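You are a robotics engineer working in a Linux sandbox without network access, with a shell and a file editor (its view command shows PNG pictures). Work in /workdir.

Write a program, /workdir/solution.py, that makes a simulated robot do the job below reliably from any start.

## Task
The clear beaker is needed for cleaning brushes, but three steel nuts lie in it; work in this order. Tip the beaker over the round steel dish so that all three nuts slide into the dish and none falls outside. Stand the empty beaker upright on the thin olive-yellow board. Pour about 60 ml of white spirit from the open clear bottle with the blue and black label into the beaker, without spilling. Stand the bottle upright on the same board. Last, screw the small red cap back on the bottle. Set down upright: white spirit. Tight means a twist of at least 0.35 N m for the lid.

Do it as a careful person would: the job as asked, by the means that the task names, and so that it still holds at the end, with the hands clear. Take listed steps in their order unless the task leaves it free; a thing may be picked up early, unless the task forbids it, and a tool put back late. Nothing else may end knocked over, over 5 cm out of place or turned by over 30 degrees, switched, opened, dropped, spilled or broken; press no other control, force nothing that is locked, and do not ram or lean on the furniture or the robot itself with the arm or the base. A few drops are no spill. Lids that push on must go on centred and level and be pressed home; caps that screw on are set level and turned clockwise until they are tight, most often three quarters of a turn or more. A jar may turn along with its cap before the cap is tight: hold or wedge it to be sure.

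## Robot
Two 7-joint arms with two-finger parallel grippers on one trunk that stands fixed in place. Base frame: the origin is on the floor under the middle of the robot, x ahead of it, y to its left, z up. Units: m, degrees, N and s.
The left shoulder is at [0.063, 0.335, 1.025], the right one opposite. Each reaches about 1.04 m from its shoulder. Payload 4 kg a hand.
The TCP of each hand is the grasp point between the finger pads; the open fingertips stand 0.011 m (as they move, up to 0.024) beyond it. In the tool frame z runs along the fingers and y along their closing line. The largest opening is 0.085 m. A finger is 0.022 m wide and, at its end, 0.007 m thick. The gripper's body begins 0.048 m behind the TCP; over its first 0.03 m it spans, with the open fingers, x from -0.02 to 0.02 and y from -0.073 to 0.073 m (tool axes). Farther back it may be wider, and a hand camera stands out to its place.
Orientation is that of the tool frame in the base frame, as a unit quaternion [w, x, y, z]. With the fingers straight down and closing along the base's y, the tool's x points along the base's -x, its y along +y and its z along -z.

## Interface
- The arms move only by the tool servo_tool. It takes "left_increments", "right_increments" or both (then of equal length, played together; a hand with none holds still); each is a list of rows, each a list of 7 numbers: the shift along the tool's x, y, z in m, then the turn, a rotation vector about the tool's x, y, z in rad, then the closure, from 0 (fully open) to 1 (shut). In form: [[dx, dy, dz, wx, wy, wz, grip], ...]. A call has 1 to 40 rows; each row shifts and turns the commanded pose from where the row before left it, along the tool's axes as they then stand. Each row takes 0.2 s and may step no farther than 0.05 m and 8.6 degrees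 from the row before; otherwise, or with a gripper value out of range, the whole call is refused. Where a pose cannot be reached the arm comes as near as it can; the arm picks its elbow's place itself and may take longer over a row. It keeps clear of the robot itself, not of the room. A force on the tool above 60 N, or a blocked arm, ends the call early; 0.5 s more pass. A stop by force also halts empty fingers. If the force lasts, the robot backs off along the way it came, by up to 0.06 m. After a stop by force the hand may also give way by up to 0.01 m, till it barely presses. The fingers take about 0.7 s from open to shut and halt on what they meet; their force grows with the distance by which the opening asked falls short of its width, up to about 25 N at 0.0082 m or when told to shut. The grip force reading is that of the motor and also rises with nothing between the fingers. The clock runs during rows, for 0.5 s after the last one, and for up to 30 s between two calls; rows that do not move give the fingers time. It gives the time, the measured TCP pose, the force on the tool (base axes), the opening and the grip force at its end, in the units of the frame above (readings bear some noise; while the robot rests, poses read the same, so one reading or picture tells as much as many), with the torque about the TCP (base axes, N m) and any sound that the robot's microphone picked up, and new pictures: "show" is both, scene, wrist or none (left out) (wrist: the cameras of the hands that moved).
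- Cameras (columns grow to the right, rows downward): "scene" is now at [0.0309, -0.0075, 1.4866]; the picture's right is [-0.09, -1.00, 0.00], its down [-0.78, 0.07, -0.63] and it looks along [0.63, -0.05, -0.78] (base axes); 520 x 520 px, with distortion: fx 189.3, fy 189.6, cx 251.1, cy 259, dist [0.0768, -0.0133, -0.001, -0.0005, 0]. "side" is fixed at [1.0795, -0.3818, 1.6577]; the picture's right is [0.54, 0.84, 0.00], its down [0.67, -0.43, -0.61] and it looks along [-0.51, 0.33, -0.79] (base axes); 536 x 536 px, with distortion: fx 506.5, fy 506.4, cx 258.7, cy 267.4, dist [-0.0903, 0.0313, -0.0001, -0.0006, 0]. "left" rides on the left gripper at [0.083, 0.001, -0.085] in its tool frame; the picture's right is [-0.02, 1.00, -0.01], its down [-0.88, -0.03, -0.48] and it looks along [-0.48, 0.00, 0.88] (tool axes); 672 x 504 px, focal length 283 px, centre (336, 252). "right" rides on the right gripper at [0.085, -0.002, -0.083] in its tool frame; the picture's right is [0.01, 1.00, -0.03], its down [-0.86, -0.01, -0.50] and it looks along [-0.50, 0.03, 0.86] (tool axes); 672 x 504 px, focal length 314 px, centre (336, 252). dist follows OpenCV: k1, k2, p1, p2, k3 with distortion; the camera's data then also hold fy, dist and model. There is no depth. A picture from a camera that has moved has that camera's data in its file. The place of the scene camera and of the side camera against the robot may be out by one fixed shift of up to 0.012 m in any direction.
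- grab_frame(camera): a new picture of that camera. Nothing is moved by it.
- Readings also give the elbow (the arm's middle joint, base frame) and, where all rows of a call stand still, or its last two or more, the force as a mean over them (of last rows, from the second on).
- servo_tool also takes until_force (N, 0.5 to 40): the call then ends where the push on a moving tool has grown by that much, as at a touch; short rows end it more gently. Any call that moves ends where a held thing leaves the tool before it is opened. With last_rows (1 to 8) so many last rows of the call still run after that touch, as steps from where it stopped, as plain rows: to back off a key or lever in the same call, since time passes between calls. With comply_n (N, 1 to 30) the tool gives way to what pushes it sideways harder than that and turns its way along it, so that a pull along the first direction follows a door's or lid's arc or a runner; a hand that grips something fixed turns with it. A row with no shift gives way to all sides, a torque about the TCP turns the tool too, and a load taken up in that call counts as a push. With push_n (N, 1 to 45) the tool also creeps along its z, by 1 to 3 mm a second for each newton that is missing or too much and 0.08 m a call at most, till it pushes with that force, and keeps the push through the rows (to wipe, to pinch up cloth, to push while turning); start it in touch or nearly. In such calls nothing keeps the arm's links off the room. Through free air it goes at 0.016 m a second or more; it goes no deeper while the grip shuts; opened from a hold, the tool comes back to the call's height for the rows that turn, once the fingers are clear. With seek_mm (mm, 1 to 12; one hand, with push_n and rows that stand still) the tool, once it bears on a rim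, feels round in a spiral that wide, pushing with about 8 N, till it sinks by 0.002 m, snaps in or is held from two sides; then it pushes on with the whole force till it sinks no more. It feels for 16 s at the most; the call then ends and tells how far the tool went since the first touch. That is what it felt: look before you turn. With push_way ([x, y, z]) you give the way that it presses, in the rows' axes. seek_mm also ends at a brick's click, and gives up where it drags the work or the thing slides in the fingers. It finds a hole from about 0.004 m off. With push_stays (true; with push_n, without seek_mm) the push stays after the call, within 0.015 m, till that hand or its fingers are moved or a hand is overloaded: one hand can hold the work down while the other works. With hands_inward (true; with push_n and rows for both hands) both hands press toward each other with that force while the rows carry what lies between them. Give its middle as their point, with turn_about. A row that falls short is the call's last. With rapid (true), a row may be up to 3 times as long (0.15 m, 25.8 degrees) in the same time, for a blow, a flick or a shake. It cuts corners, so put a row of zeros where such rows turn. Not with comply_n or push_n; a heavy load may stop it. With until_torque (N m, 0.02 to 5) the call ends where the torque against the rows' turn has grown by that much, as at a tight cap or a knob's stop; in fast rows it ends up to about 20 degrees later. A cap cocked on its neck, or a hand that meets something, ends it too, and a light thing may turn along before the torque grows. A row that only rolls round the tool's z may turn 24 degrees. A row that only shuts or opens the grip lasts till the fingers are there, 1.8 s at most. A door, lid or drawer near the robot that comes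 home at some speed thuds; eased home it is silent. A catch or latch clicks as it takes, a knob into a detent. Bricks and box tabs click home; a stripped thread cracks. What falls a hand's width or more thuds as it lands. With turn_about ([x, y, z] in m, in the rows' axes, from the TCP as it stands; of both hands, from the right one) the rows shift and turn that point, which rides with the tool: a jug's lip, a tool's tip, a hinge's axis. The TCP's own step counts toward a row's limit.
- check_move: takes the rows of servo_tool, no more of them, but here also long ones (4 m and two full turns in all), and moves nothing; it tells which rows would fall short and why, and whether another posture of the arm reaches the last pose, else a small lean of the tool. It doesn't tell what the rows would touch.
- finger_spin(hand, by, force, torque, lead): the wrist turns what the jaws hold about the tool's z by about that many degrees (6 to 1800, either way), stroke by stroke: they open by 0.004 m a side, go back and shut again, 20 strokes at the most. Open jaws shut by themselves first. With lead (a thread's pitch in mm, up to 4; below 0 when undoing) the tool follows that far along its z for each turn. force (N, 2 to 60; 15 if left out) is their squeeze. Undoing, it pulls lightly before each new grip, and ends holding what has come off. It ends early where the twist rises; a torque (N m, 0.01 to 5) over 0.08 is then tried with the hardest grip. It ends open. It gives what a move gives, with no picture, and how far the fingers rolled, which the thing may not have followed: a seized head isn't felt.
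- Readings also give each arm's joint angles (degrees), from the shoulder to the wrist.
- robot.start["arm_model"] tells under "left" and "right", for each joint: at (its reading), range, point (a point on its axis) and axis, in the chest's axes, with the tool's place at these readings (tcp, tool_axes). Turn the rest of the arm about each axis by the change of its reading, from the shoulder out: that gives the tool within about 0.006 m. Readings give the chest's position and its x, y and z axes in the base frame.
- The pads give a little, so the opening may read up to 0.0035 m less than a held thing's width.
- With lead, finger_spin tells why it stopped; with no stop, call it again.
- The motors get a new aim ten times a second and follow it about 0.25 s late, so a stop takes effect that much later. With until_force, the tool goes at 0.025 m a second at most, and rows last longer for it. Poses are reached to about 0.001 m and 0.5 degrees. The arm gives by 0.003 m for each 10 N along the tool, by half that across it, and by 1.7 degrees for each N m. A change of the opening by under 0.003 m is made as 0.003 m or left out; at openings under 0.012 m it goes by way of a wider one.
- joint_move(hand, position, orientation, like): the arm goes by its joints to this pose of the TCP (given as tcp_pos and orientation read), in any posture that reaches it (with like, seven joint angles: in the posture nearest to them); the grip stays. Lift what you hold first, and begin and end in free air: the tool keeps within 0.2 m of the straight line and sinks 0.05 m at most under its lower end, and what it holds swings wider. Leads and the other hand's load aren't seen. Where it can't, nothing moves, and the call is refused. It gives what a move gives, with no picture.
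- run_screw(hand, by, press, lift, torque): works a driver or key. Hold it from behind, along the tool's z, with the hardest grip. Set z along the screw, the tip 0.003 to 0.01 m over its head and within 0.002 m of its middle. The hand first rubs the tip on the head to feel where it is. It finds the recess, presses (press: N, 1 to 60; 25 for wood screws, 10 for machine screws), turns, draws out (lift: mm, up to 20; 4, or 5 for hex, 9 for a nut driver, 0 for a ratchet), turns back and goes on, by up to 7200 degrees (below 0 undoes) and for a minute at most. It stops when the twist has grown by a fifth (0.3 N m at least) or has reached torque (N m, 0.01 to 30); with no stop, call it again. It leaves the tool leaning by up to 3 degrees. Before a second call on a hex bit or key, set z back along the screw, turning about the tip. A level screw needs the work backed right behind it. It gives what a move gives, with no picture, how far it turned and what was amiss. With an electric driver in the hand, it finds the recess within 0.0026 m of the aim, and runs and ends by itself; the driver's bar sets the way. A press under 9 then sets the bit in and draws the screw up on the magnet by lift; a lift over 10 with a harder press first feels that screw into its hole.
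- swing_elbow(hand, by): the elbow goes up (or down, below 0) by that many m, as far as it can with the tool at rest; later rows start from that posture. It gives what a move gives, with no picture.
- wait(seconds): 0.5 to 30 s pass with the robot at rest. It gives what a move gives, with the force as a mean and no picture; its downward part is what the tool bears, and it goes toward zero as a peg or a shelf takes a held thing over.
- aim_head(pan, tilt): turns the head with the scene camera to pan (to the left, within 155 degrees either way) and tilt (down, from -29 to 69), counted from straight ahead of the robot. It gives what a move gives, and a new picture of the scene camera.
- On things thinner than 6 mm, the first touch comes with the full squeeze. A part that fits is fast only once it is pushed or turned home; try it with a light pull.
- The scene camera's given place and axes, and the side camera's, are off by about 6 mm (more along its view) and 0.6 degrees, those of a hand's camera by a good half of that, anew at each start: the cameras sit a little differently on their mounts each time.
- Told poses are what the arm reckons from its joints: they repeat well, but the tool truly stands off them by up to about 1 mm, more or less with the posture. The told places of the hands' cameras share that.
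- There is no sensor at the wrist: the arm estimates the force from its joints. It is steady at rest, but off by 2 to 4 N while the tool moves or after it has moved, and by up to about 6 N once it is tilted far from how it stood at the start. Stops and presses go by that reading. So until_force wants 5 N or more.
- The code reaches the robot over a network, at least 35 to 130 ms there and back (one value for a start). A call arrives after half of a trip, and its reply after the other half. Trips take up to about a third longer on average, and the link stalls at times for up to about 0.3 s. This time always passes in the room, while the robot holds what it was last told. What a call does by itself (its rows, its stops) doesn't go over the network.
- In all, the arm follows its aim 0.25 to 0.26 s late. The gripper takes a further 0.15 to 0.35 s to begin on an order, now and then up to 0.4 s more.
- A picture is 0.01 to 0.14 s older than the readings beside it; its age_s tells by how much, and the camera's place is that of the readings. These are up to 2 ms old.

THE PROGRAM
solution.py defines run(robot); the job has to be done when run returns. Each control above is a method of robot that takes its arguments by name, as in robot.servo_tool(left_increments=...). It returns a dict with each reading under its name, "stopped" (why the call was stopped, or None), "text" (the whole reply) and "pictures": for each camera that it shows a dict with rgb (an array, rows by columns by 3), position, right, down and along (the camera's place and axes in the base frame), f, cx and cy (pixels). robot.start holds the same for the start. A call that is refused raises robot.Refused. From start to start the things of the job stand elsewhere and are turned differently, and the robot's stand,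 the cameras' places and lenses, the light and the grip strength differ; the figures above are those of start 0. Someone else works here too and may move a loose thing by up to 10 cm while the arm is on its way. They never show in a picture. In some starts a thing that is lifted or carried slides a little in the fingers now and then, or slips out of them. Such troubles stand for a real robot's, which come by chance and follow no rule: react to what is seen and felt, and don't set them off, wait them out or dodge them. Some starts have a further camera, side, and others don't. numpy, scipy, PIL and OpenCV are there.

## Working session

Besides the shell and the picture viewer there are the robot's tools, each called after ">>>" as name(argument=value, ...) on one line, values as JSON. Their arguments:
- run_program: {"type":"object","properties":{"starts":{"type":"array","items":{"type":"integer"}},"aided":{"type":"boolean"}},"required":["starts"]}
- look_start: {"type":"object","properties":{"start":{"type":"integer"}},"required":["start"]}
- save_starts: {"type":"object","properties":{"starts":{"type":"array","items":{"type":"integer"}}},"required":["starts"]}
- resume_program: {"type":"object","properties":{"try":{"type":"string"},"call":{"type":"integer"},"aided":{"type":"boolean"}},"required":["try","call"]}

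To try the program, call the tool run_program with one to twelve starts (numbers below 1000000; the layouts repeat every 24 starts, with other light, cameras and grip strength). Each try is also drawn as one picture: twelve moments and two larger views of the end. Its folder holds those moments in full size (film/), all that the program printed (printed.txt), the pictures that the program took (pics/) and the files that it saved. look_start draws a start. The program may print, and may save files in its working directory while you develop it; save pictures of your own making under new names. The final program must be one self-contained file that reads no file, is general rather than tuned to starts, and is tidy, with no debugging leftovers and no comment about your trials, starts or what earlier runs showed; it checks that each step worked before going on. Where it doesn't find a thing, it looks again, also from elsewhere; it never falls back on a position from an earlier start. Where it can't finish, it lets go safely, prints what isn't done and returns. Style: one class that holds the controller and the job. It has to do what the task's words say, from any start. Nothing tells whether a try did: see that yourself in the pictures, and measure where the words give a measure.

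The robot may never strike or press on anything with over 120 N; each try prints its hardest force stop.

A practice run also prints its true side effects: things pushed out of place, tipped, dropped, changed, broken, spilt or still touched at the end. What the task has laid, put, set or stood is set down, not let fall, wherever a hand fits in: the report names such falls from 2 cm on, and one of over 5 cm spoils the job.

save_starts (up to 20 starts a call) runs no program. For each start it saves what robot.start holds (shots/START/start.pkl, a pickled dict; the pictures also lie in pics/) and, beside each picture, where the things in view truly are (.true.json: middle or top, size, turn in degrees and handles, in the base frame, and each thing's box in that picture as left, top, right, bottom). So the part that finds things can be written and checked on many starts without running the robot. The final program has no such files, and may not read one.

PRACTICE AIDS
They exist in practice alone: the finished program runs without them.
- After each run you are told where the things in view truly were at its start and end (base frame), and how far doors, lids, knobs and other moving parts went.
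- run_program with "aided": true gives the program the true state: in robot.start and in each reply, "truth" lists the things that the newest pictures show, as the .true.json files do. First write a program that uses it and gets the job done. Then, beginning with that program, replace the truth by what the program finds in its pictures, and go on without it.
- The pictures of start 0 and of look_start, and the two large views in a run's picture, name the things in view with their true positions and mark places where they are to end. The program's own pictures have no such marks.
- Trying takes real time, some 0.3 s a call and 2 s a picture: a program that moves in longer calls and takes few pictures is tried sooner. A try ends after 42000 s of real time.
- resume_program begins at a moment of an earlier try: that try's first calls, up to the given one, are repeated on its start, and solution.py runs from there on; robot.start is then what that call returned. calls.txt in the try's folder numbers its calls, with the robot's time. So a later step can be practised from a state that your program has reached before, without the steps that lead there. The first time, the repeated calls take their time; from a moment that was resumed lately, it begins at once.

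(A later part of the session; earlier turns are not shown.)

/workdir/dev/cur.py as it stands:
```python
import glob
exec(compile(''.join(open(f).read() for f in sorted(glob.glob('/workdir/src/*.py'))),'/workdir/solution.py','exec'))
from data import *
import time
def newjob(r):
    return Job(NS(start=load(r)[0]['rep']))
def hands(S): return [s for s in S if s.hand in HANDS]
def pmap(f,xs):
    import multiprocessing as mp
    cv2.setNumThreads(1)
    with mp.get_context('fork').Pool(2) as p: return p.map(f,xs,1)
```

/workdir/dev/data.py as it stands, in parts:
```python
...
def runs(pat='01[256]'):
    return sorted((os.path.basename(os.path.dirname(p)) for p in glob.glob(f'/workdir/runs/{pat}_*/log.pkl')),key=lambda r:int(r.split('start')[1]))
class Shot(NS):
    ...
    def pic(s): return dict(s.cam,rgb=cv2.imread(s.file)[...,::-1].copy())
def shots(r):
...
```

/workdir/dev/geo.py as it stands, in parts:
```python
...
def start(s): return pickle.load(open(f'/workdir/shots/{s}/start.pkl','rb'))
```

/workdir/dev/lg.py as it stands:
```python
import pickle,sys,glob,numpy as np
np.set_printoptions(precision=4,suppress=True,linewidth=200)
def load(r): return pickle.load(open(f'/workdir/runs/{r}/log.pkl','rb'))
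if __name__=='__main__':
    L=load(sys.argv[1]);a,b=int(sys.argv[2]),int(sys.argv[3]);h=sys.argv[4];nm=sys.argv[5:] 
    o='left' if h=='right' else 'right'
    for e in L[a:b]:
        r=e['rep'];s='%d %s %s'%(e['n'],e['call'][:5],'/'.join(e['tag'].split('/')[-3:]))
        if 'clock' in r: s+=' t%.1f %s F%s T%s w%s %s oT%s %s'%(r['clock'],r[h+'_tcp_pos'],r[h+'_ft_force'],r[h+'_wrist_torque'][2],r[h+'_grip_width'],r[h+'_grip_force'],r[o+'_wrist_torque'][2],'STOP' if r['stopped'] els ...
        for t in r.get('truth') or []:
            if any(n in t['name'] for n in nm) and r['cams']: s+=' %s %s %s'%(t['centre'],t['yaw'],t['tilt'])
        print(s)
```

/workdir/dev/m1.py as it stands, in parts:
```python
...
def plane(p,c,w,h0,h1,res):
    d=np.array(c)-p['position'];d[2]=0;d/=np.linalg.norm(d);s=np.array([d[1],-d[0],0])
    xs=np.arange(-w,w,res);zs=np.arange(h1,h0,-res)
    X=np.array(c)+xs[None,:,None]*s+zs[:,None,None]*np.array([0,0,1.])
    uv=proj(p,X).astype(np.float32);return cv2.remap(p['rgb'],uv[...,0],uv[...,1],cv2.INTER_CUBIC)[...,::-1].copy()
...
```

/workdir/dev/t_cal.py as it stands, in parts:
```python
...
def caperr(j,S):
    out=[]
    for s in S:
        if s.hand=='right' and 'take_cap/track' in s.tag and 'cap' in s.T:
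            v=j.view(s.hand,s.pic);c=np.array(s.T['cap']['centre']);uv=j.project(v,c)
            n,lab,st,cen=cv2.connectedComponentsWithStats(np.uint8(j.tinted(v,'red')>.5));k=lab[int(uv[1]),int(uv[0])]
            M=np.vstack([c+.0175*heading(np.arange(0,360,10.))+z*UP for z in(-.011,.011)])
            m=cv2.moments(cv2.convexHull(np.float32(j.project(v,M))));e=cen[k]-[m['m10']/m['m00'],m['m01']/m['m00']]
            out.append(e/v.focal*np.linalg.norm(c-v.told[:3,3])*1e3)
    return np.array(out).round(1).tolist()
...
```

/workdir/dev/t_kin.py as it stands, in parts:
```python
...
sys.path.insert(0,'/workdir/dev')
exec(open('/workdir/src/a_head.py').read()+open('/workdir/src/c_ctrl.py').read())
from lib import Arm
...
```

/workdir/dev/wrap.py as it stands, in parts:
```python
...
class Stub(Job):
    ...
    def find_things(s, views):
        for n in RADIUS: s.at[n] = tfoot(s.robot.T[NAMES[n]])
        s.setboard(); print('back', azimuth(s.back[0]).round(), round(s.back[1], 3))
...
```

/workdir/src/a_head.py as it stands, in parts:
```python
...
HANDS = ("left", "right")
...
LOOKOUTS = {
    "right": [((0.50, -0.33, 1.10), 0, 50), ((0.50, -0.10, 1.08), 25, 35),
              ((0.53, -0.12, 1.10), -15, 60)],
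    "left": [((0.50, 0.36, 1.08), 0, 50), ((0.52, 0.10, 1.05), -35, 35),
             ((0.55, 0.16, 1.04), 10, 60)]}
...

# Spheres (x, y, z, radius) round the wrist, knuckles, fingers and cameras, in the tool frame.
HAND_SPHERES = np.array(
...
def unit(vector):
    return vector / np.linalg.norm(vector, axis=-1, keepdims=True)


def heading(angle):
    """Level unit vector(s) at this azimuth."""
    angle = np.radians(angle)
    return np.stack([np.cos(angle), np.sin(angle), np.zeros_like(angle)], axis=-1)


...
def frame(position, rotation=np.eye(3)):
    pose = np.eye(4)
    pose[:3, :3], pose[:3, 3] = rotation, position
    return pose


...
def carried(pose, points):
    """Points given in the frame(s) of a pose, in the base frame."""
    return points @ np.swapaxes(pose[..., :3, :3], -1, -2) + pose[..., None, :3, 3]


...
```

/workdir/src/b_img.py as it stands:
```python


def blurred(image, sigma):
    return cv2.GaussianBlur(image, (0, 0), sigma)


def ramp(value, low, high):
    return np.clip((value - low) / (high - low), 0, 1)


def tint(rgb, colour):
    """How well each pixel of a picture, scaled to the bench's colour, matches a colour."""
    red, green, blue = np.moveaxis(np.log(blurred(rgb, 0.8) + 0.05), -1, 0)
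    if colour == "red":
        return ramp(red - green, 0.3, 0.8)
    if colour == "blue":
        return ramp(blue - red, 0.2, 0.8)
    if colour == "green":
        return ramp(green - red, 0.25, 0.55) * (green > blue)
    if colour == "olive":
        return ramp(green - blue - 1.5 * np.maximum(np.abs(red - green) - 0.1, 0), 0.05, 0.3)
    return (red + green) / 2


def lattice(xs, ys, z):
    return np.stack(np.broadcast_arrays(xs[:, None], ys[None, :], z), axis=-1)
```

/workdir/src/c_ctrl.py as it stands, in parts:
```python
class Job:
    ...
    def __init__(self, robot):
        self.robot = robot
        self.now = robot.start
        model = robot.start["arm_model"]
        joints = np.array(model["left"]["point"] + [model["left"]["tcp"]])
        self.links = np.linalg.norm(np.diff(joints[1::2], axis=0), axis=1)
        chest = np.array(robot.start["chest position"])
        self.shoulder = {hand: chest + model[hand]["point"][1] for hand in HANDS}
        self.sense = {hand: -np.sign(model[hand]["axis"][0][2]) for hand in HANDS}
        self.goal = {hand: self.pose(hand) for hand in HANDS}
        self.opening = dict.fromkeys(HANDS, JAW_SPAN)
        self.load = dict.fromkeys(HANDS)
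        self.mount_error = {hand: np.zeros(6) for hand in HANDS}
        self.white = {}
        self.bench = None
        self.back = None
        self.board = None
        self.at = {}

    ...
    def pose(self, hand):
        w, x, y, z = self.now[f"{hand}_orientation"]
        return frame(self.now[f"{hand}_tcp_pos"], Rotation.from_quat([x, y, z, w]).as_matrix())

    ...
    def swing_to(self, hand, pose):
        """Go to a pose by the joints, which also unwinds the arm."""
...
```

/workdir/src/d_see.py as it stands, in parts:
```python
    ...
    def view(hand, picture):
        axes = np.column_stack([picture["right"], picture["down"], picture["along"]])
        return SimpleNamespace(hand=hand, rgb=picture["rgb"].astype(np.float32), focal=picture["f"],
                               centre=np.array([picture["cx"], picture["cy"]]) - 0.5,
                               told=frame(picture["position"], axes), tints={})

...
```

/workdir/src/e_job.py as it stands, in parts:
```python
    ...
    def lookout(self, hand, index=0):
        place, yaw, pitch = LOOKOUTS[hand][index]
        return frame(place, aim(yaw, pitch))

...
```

```bash
cd /workdir/dev && cat >> ../src/b_img.py <<'EOF'


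def lookup(image, pixels):
    """An image's values at an array of pixels; nan outside the picture."""
    table = np.clip(pixels, -9, 9999).astype(np.float32).reshape(len(pixels), -1, 2)
    values = cv2.remap(image, table, None, cv2.INTER_LINEAR, borderValue=(np.nan,) * 4)
    return values.reshape(pixels.shape[:-1] + image.shape[2:])


def search(score, spans, steps):
    """The offsets within these spans that score best, and their score, by ever finer grids."""
    steps = np.array(steps, float)
    counts = np.ceil(np.divide(spans, steps))
    grid = steps * list(product(*(np.arange(-count, count + 1) for count in counts)))
    for _ in range(4):
        scores = np.concatenate([score(part) for part in np.array_split(grid, len(grid) // 2000 + 1)])
        best, steps = grid[np.argmax(scores)], steps / 2.5
        grid = best + steps * list(product(range(-2, 3), repeat=len(steps)))
    return best, scores.max()
EOF
cat > t_fing.py <<'EOF'
from cur import *
from scipy.optimize import minimize
def edges(d):
    yi,yo,zr,zt,hw,yp=d
    E=np.array([[[hw,yi,zr+.002],[hw,yi,zt-.002]],[[hw,yo,-.004],[hw,yo,zr+.002]],[[hw,yo-.0008,zr],[hw,yi+.0008,zr]],[[-hw,yp,zr+.008],[-hw,yp,zt-.004]],[[-hw+.004,yp,zt],[hw-.002,yp,zt]]])
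    E[0]=E[0]
    E=np.concatenate([E,(E*[1,-1,1])[:,::-1]])
    return np.linspace(E[:,0],E[:,1],8,axis=1)
def prep(a):
    r,hand=a
    S=[s for s in hands(shots(r)) if s.hand==hand and (s.n==0 or s.tag.startswith('survey'))];j=newjob(r)
    g=blurred(np.mean([np.log(s.pic['rgb'].astype(np.float32).mean(2)+8) for s in S],0),.8)
    j.now=S[0].now;v=j.view(hand,S[0].pic);v.told=np.linalg.inv(j.pose(hand))@v.told;v.rgb=None
    return j.project,v,g
D=[prep((r,h)) for r in runs() for h in HANDS]
def con(k,E,offs,w=1.3):
    pr,v,g=D[k];px=pr(v,E-offs[:,None,None]);n=unit(np.gradient(px,axis=-2))[...,::-1]*[1,-1]
    return np.nan_to_num(lookup(g,px-w*n)-lookup(g,px+w*n)).mean(-1)
d=np.array([.0445,.0505,-.031,.007,.011,.0425])
for it in range(4):
    E=edges(d)
    if it<2: R=[search(lambda o:con(k,E,o,2).mean(-1),[.012]*3,[.0015]*3) for k in range(len(D))];O=np.array([x[0] for x in R])
    def f(x):
        E=edges(d+x*1e-3);return -np.mean([con(k,E,O[k:k+1]).mean() for k in range(len(D))])
    for _ in range(4):
        x=minimize(lambda x:f(np.r_[x,0,0]),np.zeros(4),method='Powell',bounds=[(-2,2)]*4,options=dict(xtol=.02,maxiter=2)).x;d=d+np.r_[x,0,0]*1e-3;E=edges(d)
        O=O+np.array([search(lambda o:con(k,E,O[k]+o).mean(-1),[.001]*3,[.0005]*3)[0] for k in range(len(D))])
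    C=np.array([con(k,E,O[k:k+1])[0] for k in range(len(D))])
    print((d*1e3).round(2),(O.mean(0)*1e3).round(2),(O.std(0)*1e3).round(2),C.mean(0).round(2),C.mean(1).min().round(2),flush=True)
print(np.abs(O).max(0))
EOF
time python3 t_fing.py
```

```text
[ 45.28  50.51 -31.06   7.98  11.    42.5 ] [ 1.17  0.64 -5.55] [5.54 4.08 5.51] [ 0.47  0.59  0.33 -0.01  0.01  0.53  0.48  0.52 -0.02  0.02] 0.15
[ 45.44  50.66 -30.99   7.77  11.    42.5 ] [ 0.47 -0.12 -5.39] [4.   3.16 4.68] [ 0.56  0.67  0.39 -0.    0.    0.59  0.54  0.54 -0.01  0.01] 0.2
[ 45.47  50.7  -30.98   7.79  11.    42.5 ] [ 0.51 -0.11 -5.42] [4.   3.17 4.68] [ 0.56  0.67  0.39  0.    0.    0.59  0.54  0.54 -0.    0.01] 0.2
[ 45.51  50.74 -30.91   7.76  11.    42.5 ] [ 0.57 -0.12 -5.4 ] [4.   3.17 4.7 ] [ 0.56  0.67  0.39  0.    0.    0.59  0.54  0.54 -0.    0.01] 0.2
[0.0089 0.0092 0.0133]
real	0m16.329s
user	0m15.442s
sys	0m1.154s
```

```bash
cd /workdir/dev && sed -i 's/    E\[0\]=E\[0\]/    E[3:]=E[3:,::-1]/' t_fing.py && cat >> t_fing.py <<'EOF'
A=[]
for k in np.argsort(C.mean(1))[[0,1,2,25]]:
    pr,v,g=D[k];uv=pr(v,E-O[k]);im=cv2.cvtColor(np.uint8(np.clip((g-2.6)*110,0,255)),8);B=[]
    for e in(uv[5:],uv[:5]):
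        c=e.mean((0,1)).astype(int)-[65,75];s=3
        crop=cv2.resize(im[c[1]:c[1]+150,c[0]:c[0]+130],(390,450),interpolation=cv2.INTER_CUBIC)
        for p in e.reshape(-1,2): cv2.circle(crop,np.int32(((p-c+.5)*s-.5)*16),24,(0,255,0),-1,cv2.LINE_AA,4)
        B.append(crop)
    A.append(np.hstack(B))
cv2.imwrite('/tmp/a.png',np.vstack([np.hstack(A[:2]),np.hstack(A[2:])]))
print((O*1e3).round().astype(int).tolist())
EOF
python3 t_fing.py
```

```text
[ 44.53  49.76 -30.71   5.62  11.    42.5 ] [ 1.02 -0.44 -5.75] [2.75 2.2  3.63] [0.65 0.74 0.42 0.33 0.48 0.68 0.67 0.65 0.46 0.66] 0.43
[ 44.31  49.51 -30.69   5.86  11.    42.5 ] [ 0.69 -0.45 -5.48] [2.74 2.2  3.62] [0.63 0.74 0.42 0.44 0.47 0.66 0.67 0.65 0.6  0.64] 0.45
[ 44.15  49.34 -30.7    6.    11.    42.5 ] [ 0.48 -0.45 -5.31] [2.73 2.2  3.62] [0.61 0.74 0.41 0.5  0.46 0.65 0.67 0.65 0.69 0.63] 0.46
[ 44.06  49.22 -30.69   6.22  11.    42.5 ] [ 0.32 -0.45 -5.17] [2.72 2.19 3.61] [0.6  0.74 0.41 0.53 0.46 0.63 0.68 0.65 0.73 0.63] 0.46
[0.0067 0.0054 0.0121]
[[3, 2, -7], [0, -2, -4], [-2, -1, -2], [2, 1, -9], [3, 1, -2], [-3, 0, -4], [3, -2, -8], [3, 2, -8], [-1, -2, -3], [3, 0, -10], [-3, -5, -1], [-5, 1, 0], [5, -3, -8], [2, 0, -10], [2, -4, -6], [2, 2, -7], [1, -3, -7], [-1, -1, -6], [-3, 5, -6], [-2, 1, 2], [1, -3, -3], [4, 0, -9], [-1, -3, -3], [1, -1, -5], [0, 0, -7], [0, 3, -1], [3, 0, -1], [3, 2, -10], [2, 0, -8], [-1, -3, 0], [-1, -3, -8], [1, -2, -4], [-3, -2, -3], [-3, 0, -5], [3, -1, -9], [2, -3, -4], [-3, -1, -7], [2, -2, -12], [-3, 1, -6], [4, 0, -3], [-5, -4, -7], [-1, 0, -7], [1, 5, -5], [1, 3, -11], [1, -2, -5], [1, -1, -1], [-4, 1, 4], [4, 3, -8], [5, 0, -11], [-1, -1, -2], [-7, -1, 2], [0, -3, -2]]
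```

```bash
cd /workdir/dev && sed -i 's/^d=np.array.*/d=np.array([.0438,.049,-.026,.011,.011,.0425])/; s/for it in range(4)/for it in range(5)/; s/^print((O\*1e3).round().*//' t_fing.py && python3 t_fing.py | tail -3
```

```text
[ 43.87  49.01 -25.96  11.26  11.    42.5 ] [ 0.06 -0.45 -0.24] [2.71 2.19 3.6 ] [0.59 0.81 0.41 0.56 0.45 0.62 0.8  0.65 0.78 0.62] 0.48
[ 43.86  49.   -25.97  11.29  11.    42.5 ] [ 0.05 -0.45 -0.23] [2.71 2.19 3.59] [0.59 0.81 0.41 0.56 0.45 0.62 0.81 0.65 0.78 0.62] 0.48
[0.0069 0.0054 0.0086]
```

View /tmp/a.png

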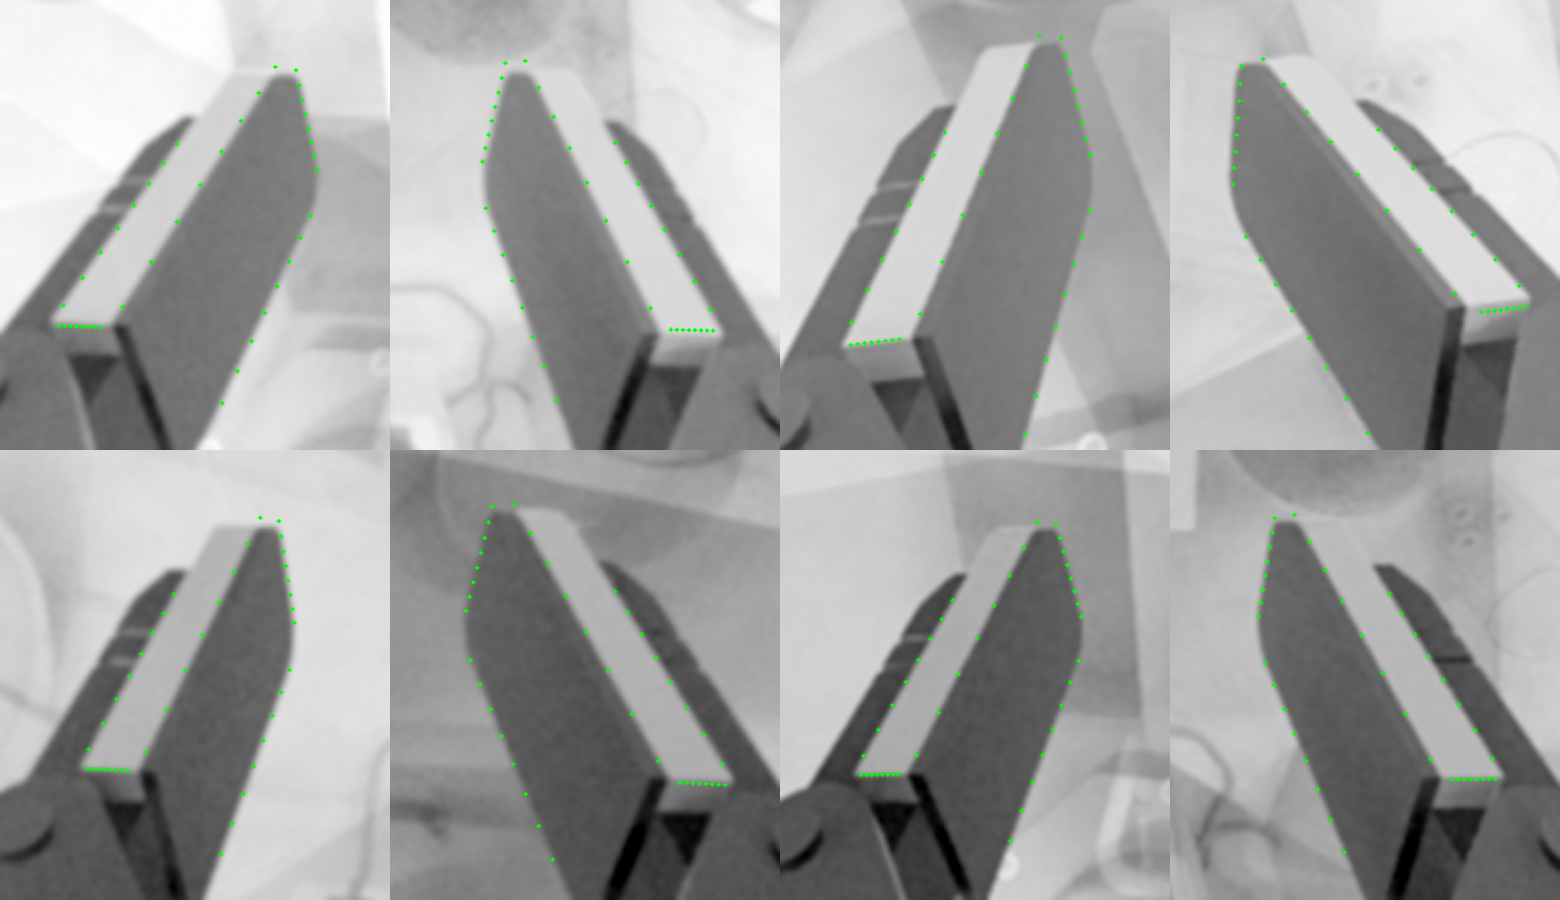

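```bash
cd /workdir && python3 - <<'EOF'
import re
p='src/a_head.py';s=open(p).read()
s=s.replace('''# Spheres (x, y, z, radius) round''','''# Edges of an open finger's pad in the tool frame, each with the brighter side to its left.
PAD_EDGES = np.array([
    [(11, 43.9, -24), (11, 43.9, 7)], [(11, 49, -2), (11, 49, -24)],
    [(11, 48.2, -26), (11, 44.7, -26)], [(-11, 42.5, 7), (-11, 42.5, -18)],
    [(7, 42.5, 11.3), (-7, 42.5, 11.3)]]) / 1000
# Spheres (x, y, z, radius) round''')
open(p,'w').write(s)
p='src/c_ctrl.py';s=open(p).read()
s=s.replace("self.mount_error = {hand: np.zeros(6) for hand in HANDS}","self.mount_error = {hand: np.eye(4) for hand in HANDS}")
open(p,'w').write(s)
EOF
cat > src/d_see.py <<'EOF'

    # ---------------------------------------------------------------- cameras

    def view(self, hand, picture):
        axes = np.column_stack([picture["right"], picture["down"], picture["along"]])
        return SimpleNamespace(
            hand=hand, rgb=picture["rgb"].astype(np.float32), tints={}, focal=picture["f"],
            centre=np.array([picture["cx"], picture["cy"]]) - 0.5, tool=self.pose(hand),
            mount=np.linalg.inv(self.pose(hand)) @ frame(picture["position"], axes))

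    def look(self, hand):
        return self.view(hand, self.robot.grab_frame(camera=hand)["pictures"][hand])

    def camera(self, view):
        return view.tool @ self.mount_error[view.hand] @ view.mount

    def project(self, view, points):
        camera = self.camera(view)
        local = (points - camera[:3, 3]) @ camera[:3, :3]
        return view.centre + view.focal * local[..., :2] / np.maximum(local[..., 2:], 1e-3)

    def cast(self, view, pixels, height):
        """Where the rays through these pixels meet a level plane."""
        camera = self.camera(view)
        rays = np.c_[(pixels - view.centre) / view.focal, np.ones(len(pixels))] @ camera[:3, :3].T
        return camera[:3, 3] + rays * (height - camera[2, 3]) / rays[:, 2:]

    def tinted(self, view, colour):
        if colour not in view.tints:
            view.tints[colour] = tint(view.rgb / self.white[view.hand], colour)
        return view.tints[colour]

    def sample(self, view, colour, points):
        return lookup(self.tinted(view, colour), self.project(view, points))

    def votes(self, views, colour, points):
        """In how many of the views each of these points has a colour."""
        return sum(self.sample(view, colour, points) > 0.5 for view in views)

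    def across(self, view, colour, curves, reaches):
        """A colour's strength at so many pixels to the left of each point of some curves."""
        pixels = self.project(view, curves)
        left = unit(np.gradient(pixels, axis=-2))[..., ::-1] * [1, -1]
        return [lookup(self.tinted(view, colour), pixels + reach * left) for reach in reaches]

    def balance(self, views):
        """Take the bench's colour as each camera's white."""
        points = lattice(np.arange(0.6, 0.85, 0.01), np.arange(-0.3, 0.6, 0.01), self.bench)
        for hand in HANDS:
            seen = [lookup(view.rgb, self.project(view, points))
                    for view in views if view.hand == hand]
            self.white[hand] = np.nanmedian(seen, axis=(0, 1, 2))

    def find_mount(self, views):
        """Find how far a camera is shifted on its hand by where it sees the open fingers."""
        rgb = np.exp(np.mean([np.log(view.rgb + 1) for view in views], axis=0))
        still = SimpleNamespace(**{**vars(views[0]), "rgb": rgb, "tints": {}, "tool": np.eye(4)})
        ends = np.concatenate([PAD_EDGES, PAD_EDGES[:, ::-1] * [1, -1, 1]])
        edges = np.linspace(ends[:, 0], ends[:, 1], 8, axis=1)

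        def score(shifts):
            left, right = self.across(still, "grey", edges - shifts[:, None, None], (1.5, -1.5))
            return np.nan_to_num(right - left).mean(axis=(1, 2))

        self.mount_error[still.hand][:3, 3] += search(score, [0.015] * 3, [0.0015] * 3)[0]

    def matches(self, views):
        """Pairs of views, with the pixels at which both show the same stains of the bench."""
        points = lattice(np.arange(0.45, 1, 0.0015), np.arange(-0.55, 0.75, 0.0015), self.bench)
        seeds = np.float32(np.mgrid[20:850:16, 20:350:16].reshape(2, -1).T)
        maps = []
        for view in views:
            grey = np.nan_to_num(self.sample(view, "grey", points), nan=-9)
            plain = (np.abs(grey) < 0.7) & (self.sample(view, "olive", points) < 0.5)
            grain = blurred(grey, 1.2) - blurred(grey, 5)
            grain /= np.sqrt(blurred(grain**2, 9)) + 1e-4
            maps.append((view, np.uint8(np.clip(128 + 40 * grain, 0, 255)),
                         lookup(cv2.blur(np.float32(plain), (35, 35)), seeds) > 0.99))
        for (first, one, plain), (second, other, also_plain) in combinations(maps, 2):
            here = seeds[plain & also_plain]
            if len(here) > 5:
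                there, found, error = cv2.calcOpticalFlowPyrLK(
                    one, other, here, None, winSize=(31, 31), maxLevel=2)
                places = np.array([lookup(points, here), lookup(points, there)])
                good = (found[:, 0] > 0) & (error[:, 0] < 22) & np.isfinite(places[1, :, 0])
                yield [(view, self.project(view, place[good]))
                       for view, place in zip((first, second), places)]

    def calibrate(self, views):
        """Find how the cameras truly sit on the hands, and the bench's height."""
        def agreement(height):
            grid = lattice(np.arange(0.4, 1, 0.005), np.arange(-0.6, 0.7, 0.005), height)
            votes = self.votes(views, "olive", grid)
            return np.sum(votes**3) / (np.sum(votes) + 1)

        def misfit(values):
            self.bench = values[6]
            for hand, twist in zip(HANDS, values[:6].reshape(2, 3)):
                self.mount_error[hand][:3, :3] = Rotation.from_rotvec(twist).as_matrix()
            gaps = [np.subtract(*(self.cast(*side, self.bench)[:, :2] for side in pair)).ravel()
                    for pair in pairs]
            return np.concatenate([*gaps, 0.15 * values[:6]])

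        heights = np.arange(0.66, 0.86, 0.005)
        self.bench = heights.mean()
        self.balance(views)
        for hand in HANDS:
            self.find_mount([view for view in views if view.hand == hand])
        self.bench = max(heights, key=agreement)
        values = np.append(np.zeros(6), self.bench)
        for _ in range(2):
            pairs = list(self.matches(views))
            values = least_squares(misfit, values, loss="cauchy", f_scale=0.001).x
            self.dbg = misfit(values)

    # ---------------------------------------------------------------- finding things

    def find_back(self, views):
        """The front of the green machine limits how far the hands may reach."""
        grid = lattice(np.arange(0.6, 1.25, 0.005), np.arange(-0.3, 0.9, 0.005), self.bench)
        points = grid[cv2.medianBlur(np.uint8(self.votes(views, "green", grid) >= 2), 5) > 0]
        if not len(points):
            raise LookupError("the back of the bench is not in sight")
        depths = points @ heading(np.arange(-16, 17)).T
        fronts = np.percentile(depths, 0.3, axis=0)
        best = np.argmax(np.sum(depths < fronts + 0.015, axis=0))
        self.back = heading(best - 16), fronts[best] - 0.045

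    def survey(self):
        views = [self.view(hand, self.robot.start["pictures"][hand]) for hand in HANDS]
        for hand in LOOKOUTS:
            self.swing_to(hand, self.lookout(hand))
        for hand, index in product(LOOKOUTS, (1, 2, 0)):
            self.swing_to(hand, self.lookout(hand, index))
            views.append(self.look(hand))
        self.calibrate(views)
        self.find_back(views)
        self.find_things(views)
EOF
sed -i 's/brighter side to its left/brighter side to its right/' src/a_head.py
cd dev && cat >> cur.py <<'EOF'
def vw(j,s):
    j.now=s.now;return j.view(s.hand,s.pic)
def caljob(r):
    j=newjob(r);vars(j).update(pickle.load(open('/tmp/cal.pkl','rb'))[r]);return j
def survey(j,S): return [vw(j,s) for s in S if s.n==0 or s.tag.startswith('survey')]
EOF
sed -i 's/j.view(s.hand,s.pic)/vw(j,s)/g; s/(j.mount_error\[.right.\]\*1e3).round()/Rotation.from_matrix(j.mount_error["right"][:3,:3]).as_rotvec(degrees=True).round(1)/' t_cal.py && python3 t_cal.py
```

```text
4 dz -1.3 n 5699 med 0.48 t 2.2 [-0.1  0.2 -0.4] []
5 dz -0.5 n 5436 med 0.28 t 2.1 [-0.4  0.1 -0.1] []
14 dz -2.4 n 5703 med 0.55 t 2.0 [ 0.4  0.4 -0.3] []multiprocessing.pool.RemoteTraceback: 
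"""
Traceback (most recent call last):
  File "/workdir/dev/t_cal.py", line 17, in one
    print(r[9:],'dz %.1f n %d med %.2f t %.1f'%((j.bench-z)*1e3,len(j.dbg)/2,np.median(np.abs(j.dbg))*1e3,t),Rotation.from_matrix(j.mount_error["right"][:3,:3]).as_rotvec(degrees=True).round(1),caperr(j,S),flush=True)
                                                                                                                                                                                                  ~~~~~~^^^^^
  File "/workdir/dev/t_cal.py", line 10, in caperr
    out.append(e/v.focal*np.linalg.norm(c-v.told[:3,3])*1e3)
                                          ^^^^^^
AttributeError: 'types.SimpleNamespace' object has no attribute 'told'
"""

The above exception was the direct cause of the following exception:

Traceback (most recent call last):
  File "/workdir/dev/t_cal.py", line 19, in <module>
    pickle.dump(dict(pmap(one,runs())),open('/tmp/cal.pkl','wb'))
                     ~~~~^^^^^^^^^^^^
  File "/workdir/dev/cur.py", line 11, in pmap
    with mp.get_context('fork').Pool(2) as p: return p.map(f,xs,1)
                                                     ~~~~~^^^^^^^^
AttributeError: 'types.SimpleNamespace' object has no attribute 'told'
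```

```bash
cd /workdir/dev && sed -i 's/v.told/j.camera(v)/' t_cal.py && python3 t_cal.py 2>&1 | tail -27
```

```text
1 dz -1.2 n 5011 med 0.42 t 2.3 [ 0.2  0.1 -0.2] [[0.7, -1.6], [0.5, -0.7], [0.5, -0.9]]
0 dz -1.3 n 5822 med 0.75 t 2.5 [-0.   0.5  0.1] [[2.0, 0.1], [1.9, -0.5], [1.6, -0.5]]
3 dz -0.1 n 5960 med 0.36 t 2.2 [-0. -0. -0.] [[-0.5, -0.9], [-0.2, -0.9], [-0.5, -1.0]]
2 dz -0.6 n 5635 med 0.52 t 2.4 [-0.3 -0.3 -0.5] [[1.2, -0.1], [1.4, -0.7], [1.2, -0.9]]
4 dz -1.3 n 5699 med 0.48 t 1.9 [-0.1  0.2 -0.4] []
5 dz -0.5 n 5436 med 0.28 t 2.1 [-0.4  0.1 -0.1] []
6 dz 0.6 n 7348 med 0.53 t 2.2 [-0.  -0.1 -0.1] [[0.4, -0.5], [0.2, -0.8], [0.1, -0.7]]
7 dz 0.2 n 5891 med 0.51 t 2.2 [-0.  -0.5 -0.2] [[0.3, -0.2], [0.6, -1.1], [0.0, -1.4]]
8 dz -1.4 n 4552 med 0.60 t 1.7 [-0.1 -0.3 -0. ] [[1.9, 0.4], [1.8, -0.0], [1.3, -0.9]]
9 dz -0.7 n 5505 med 0.78 t 1.8 [-0.3  0.2  0.4] [[0.1, 0.6], [0.2, 0.4], [0.0, 0.2]]
10 dz -1.2 n 4179 med 0.56 t 1.7 [ 0.   0.2 -0.1] [[-0.3, -0.8], [-0.3, -0.7], [-0.3, -0.7]]
11 dz -1.4 n 4942 med 0.50 t 1.6 [-0.  0.  0.] [[0.5, 0.2], [0.5, -0.7], [0.0, -1.3]]
12 dz -1.4 n 5111 med 0.69 t 1.7 [-0.1 -0.1 -0.4] [[1.4, 2.0], [1.8, 0.7], [1.5, -0.1]]
13 dz -5.9 n 4772 med 1.31 t 1.9 [-0.1  0.4 -0.1] [[3.6, 0.0], [3.5, -0.3], [3.7, -1.3]]
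14 dz -2.4 n 5703 med 0.55 t 2.0 [ 0.4  0.4 -0.3] []
15 dz -0.8 n 4604 med 1.02 t 2.0 [0.  0.  0.5] [[1.1, -0.1], [0.9, -0.4], [0.8, -0.3]]
16 dz 1.3 n 3643 med 0.65 t 1.8 [-0.4 -0.3  0.3] [[-0.8, -0.3], [-0.6, -0.6], [-0.6, -1.2]]
17 dz -1.2 n 4195 med 0.56 t 1.6 [0.4 0.1 0.1] [[0.4, -0.5], [0.3, -0.6], [0.0, -1.0]]
18 dz -2.2 n 4640 med 0.47 t 1.7 [0.4 0.1 0.2] [[0.6, -0.3], [0.2, -0.1], [-0.1, -0.8]]
19 dz -0.0 n 6551 med 0.89 t 2.9 [-0.1  0.2  0. ] [[-0.1, -0.8], [-0.5, -1.4], [-0.3, -1.2]]
20 dz -0.5 n 4620 med 0.56 t 2.1 [ 0.1  0.3 -0.1] [[-0.2, -0.2], [0.2, -0.7], [-0.4, -1.0]]
21 dz -1.2 n 3978 med 0.43 t 1.7 [-0.   0.1  0.1] [[0.5, -1.6], [0.3, -1.8], [0.3, -1.6]]
22 dz -0.4 n 5249 med 0.58 t 1.8 [-0.1 -0.  -0.1] [[0.4, 0.1], [0.3, 0.0], [0.2, -0.1]]
23 dz -1.5 n 3716 med 0.45 t 1.6 [ 0.   0.2 -0.2] [[0.8, 1.7], [1.7, 0.7], [1.4, -0.1]]
28 dz -0.9 n 5765 med 0.47 t 1.8 [ 0.1  0.1 -0. ] [[0.0, 0.6], [-0.4, 1.2], [-0.4, 0.9]]
29 dz -0.8 n 5350 med 0.53 t 1.9 [ 0.4 -0.3 -0. ] [[2.0, -0.5], [1.6, -0.6], [1.2, -1.1]]
```

```bash
cd /workdir/dev && cat > t3.py <<'EOF'
from cur import *
print({tuple(sorted(s.cam)) for r in runs() for s in hands(shots(r))[:2]})
for r in ['015_start13','012_start0','015_start3','015_start8']:
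    S=hands(shots(r));j=caljob(r)
    print(r,[(s.hand,s.cam['f'],s.cam['cx'],s.cam['cy']) for s in S[:2]],{h:(j.mount_error[h][:3,3]*1e3).round(1) for h in HANDS})
    for s in S:
        if 'cap' in s.T and s.hand=='right' and ('take_cap' in s.tag or 'seat_cap' in s.tag):
            v=vw(j,s);c=np.array(s.T['cap']['centre']);n,lab,st,cen=cv2.connectedComponentsWithStats(np.uint8(j.tinted(v,'red')>.5));uv=j.project(v,c);k=lab[int(uv[1]),int(uv[0])]
            q=j.cast(v,cen[k][None],c[2])[0];I=np.linalg.inv(v.tool)
            print('  ',s.n,s.tag[-28:],(carried(I,c[None])[0]*1e3).round(1),(carried(I,q[None])[0]*1e3).round(1),s.now['chest position'],s.now['chest axes'][2])
EOF
python3 t3.py
```

```text
{('age_s', 'along', 'cx', 'cy', 'down', 'f', 'position', 'right')}
015_start13 [('right', 322.2, 336.0, 252.0), ('left', 285.3, 336.0, 252.0)] {'left': array([2.8, 0.4, 3.9]), 'right': array([ 2.4,  2.5, -4.8])}
   102 p_bottle/take_cap/track/look [  0.3   0.2 125.9] [ -0.6   3.7 125.9] [-0.0001, -0.0002, 1.0249] [-0.0001, 0.0, 1.0]
   104 p_bottle/take_cap/track/look [-0.1 -0.2 46.1] [-1.   3.1 46.1] [-0.0001, -0.0002, 1.0249] [-0.0001, 0.0, 1.0]
   106 p_bottle/take_cap/track/look [-0.2 -0.  15.7] [-0.3  3.4 15.7] [0.0, -0.0002, 1.0249] [-0.0001, 0.0, 1.0]
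   110 ake_cap/lift/check_load/look [-0.3 -2.2 15.4] [-0.1  0.4 15.4] [-0.0001, -0.0002, 1.0249] [-0.0001, 0.0, 1.0]
   115 tle/seat_cap/check_load/look [ 0.7 -0.7 15.5] [ 0.1  0.  15.5] [-0.0001, -0.0002, 1.0249] [-0.0001, 0.0, 1.0]
   116 p_bottle/seat_cap/track/look [ 0.7 -0.7 15.5] [ 0.1 -0.2 15.5] [-0.0001, -0.0002, 1.0249] [-0.0001, 0.0, 1.0]
   118 p_bottle/seat_cap/track/look [ 0.5 -0.6 16. ] [ 0.1 -0.2 16. ] [-0.0001, -0.0002, 1.0249] [-0.0001, 0.0, 1.0]
012_start0 [('right', 313.8, 336.0, 252.0), ('left', 282.6, 336.0, 252.0)] {'left': array([ 2.5,  2.3, -2.2]), 'right': array([-0. , -2.2,  1. ])}
   103 p_bottle/take_cap/track/look [ -0.5  -0.2 125.8] [ -0.9   1.8 125.8] [-0.0, 0.0001, 1.0248] [-0.0001, 0.0, 1.0]
   105 p_bottle/take_cap/track/look [ 0.3 -0.1 45.7] [ 0.1  1.8 45.7] [-0.0, 0.0001, 1.0248] [-0.0001, 0.0, 1.0]
   107 p_bottle/take_cap/track/look [-0.   0.1 15.3] [-0.3  1.7 15.3] [-0.0, 0.0001, 1.0248] [-0.0001, 0.0, 1.0]
   111 ake_cap/lift/check_load/look [-0.2 -1.1 16. ] [ 0.1  0.4 16. ] [-0.0, 0.0001, 1.0248] [-0.0001, 0.0, 1.0]
   116 tle/seat_cap/check_load/look [ 1.6 -0.5 16.8] [-0.  -0.1 16.8] [-0.0, 0.0001, 1.0248] [0.0, 0.0, 1.0]
   117 p_bottle/seat_cap/track/look [ 1.6 -0.5 15.8] [ 0.8 -0.3 15.8] [-0.0, 0.0001, 1.0248] [0.0, 0.0, 1.0]
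   122 tle/seat_cap/check_load/look [ 0.7 -1.  15.9] [ 0.5 -0.4 15.9] [0.0001, 0.0001, 1.0248] [0.0, 0.0, 1.0]
   123 p_bottle/seat_cap/track/look [ 0.7 -1.  15.9] [ 0.5 -0.4 15.9] [0.0001, 0.0001, 1.0248] [0.0, 0.0, 1.0]
   128 tle/seat_cap/check_load/look [ 0.6 -0.9 16.5] [ 0.1 -0.4 16.5] [0.0001, 0.0001, 1.0248] [0.0, 0.0, 1.0]
   129 p_bottle/seat_cap/track/look [ 0.6 -0.9 16.5] [ 0.3 -0.3 16.5] [0.0001, 0.0001, 1.0248] [0.0, 0.0, 1.0]
   134 tle/seat_cap/check_load/look [ 1.4 -0.6 15.9] [ 0.9 -0.  15.9] [0.0001, 0.0001, 1.0248] [0.0, 0.0, 1.0]
   135 p_bottle/seat_cap/track/look [ 1.4 -0.6 15.9] [ 1.  -0.  15.9] [0.0001, 0.0001, 1.0248] [0.0, 0.0, 1.0]
015_start3 [('right', 300.5, 336.0, 252.0), ('left', 327.1, 336.0, 252.0)] {'left': array([ 2.6, -2.2, -3.1]), 'right': array([ 3.1,  1.7, -3. ])}
   100 p_bottle/take_cap/track/look [-58.9   0.1 114.2] [-59.1  -0.  114.1] [-0.0, 0.0, 1.0247] [-0.0001, 0.0, 1.0]
   102 p_bottle/take_cap/track/look [-19.    0.4  45.5] [-19.8   0.6  45. ] [-0.0, 0.0, 1.0247] [-0.0001, 0.0, 1.0]
   104 p_bottle/take_cap/track/look [-3.2  0.1 19.2] [-4.3  0.1 18.5] [-0.0, 0.0, 1.0247] [-0.0001, 0.0, 1.0]
   108 ake_cap/lift/check_load/look [-2.8  0.  19.9] [-4.6  0.6 18.9] [-0.0, 0.0, 1.0247] [-0.0001, 0.0, 1.0]
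   112 tle/seat_cap/check_load/look [-2.8  0.4 19. ] [-4.1 -0.1 18.3] [-0.0, 0.0, 1.0247] [-0.0001, 0.0, 1.0]
   113 p_bottle/seat_cap/track/look [-2.8  0.4 19. ] [-4.1 -0.1 18.3] [-0.0, 0.0, 1.0247] [-0.0001, 0.0, 1.0]
   115 p_bottle/seat_cap/track/look [-2.9 -0.4 19.1] [-3.9 -0.1 18.5] [-0.0, 0.0, 1.0247] [-0.0001, 0.0, 1.0]
015_start8 [('right', 325.0, 336.0, 252.0), ('left', 319.1, 336.0, 252.0)] {'left': array([ 0.9, -2.6, -2.1]), 'right': array([-0.8, -1. , -0.8])}
   101 p_bottle/take_cap/track/look [ -0.4   0.1 125.7] [ -1.5   2.  125.7] [0.0, 0.0, 1.025] [0.0, 0.0, 1.0]
   103 p_bottle/take_cap/track/look [ 0.1  0.1 45.8] [-1.1  2.  45.8] [0.0, 0.0, 1.025] [0.0, 0.0, 1.0]
   105 p_bottle/take_cap/track/look [ 0.1  0.3 16.4] [-0.4  1.8 16.4] [0.0, 0.0, 1.025] [0.0, 0.0, 1.0]
   109 ake_cap/lift/check_load/look [ 1.2 -0.4 16.4] [-0.3  1.4 16.4] [0.0, 0.0, 1.025] [0.0, 0.0, 1.0]
   113 tle/seat_cap/check_load/look [ 2.3  0.1 16.5] [ 0.1 -0.1 16.5] [0.0, 0.0, 1.025] [0.0, 0.0, 1.0]
   114 p_bottle/seat_cap/track/look [ 2.3  0.1 16.5] [ 0.2 -0.1 16.5] [0.0, 0.0, 1.025] [0.0, 0.0, 1.0]
   116 p_bottle/seat_cap/track/look [ 1.5 -0.8 15.9] [ 0.4 -0.3 15.9] [0.0, 0.0, 1.025] [0.0, 0.0, 1.0]
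```

```bash
cd /workdir/dev
python3 data.py 015_start13 "[20,26,27,31,32,39,41,49,53,57,63,71]" 4 460
```

```text
(no output)
```

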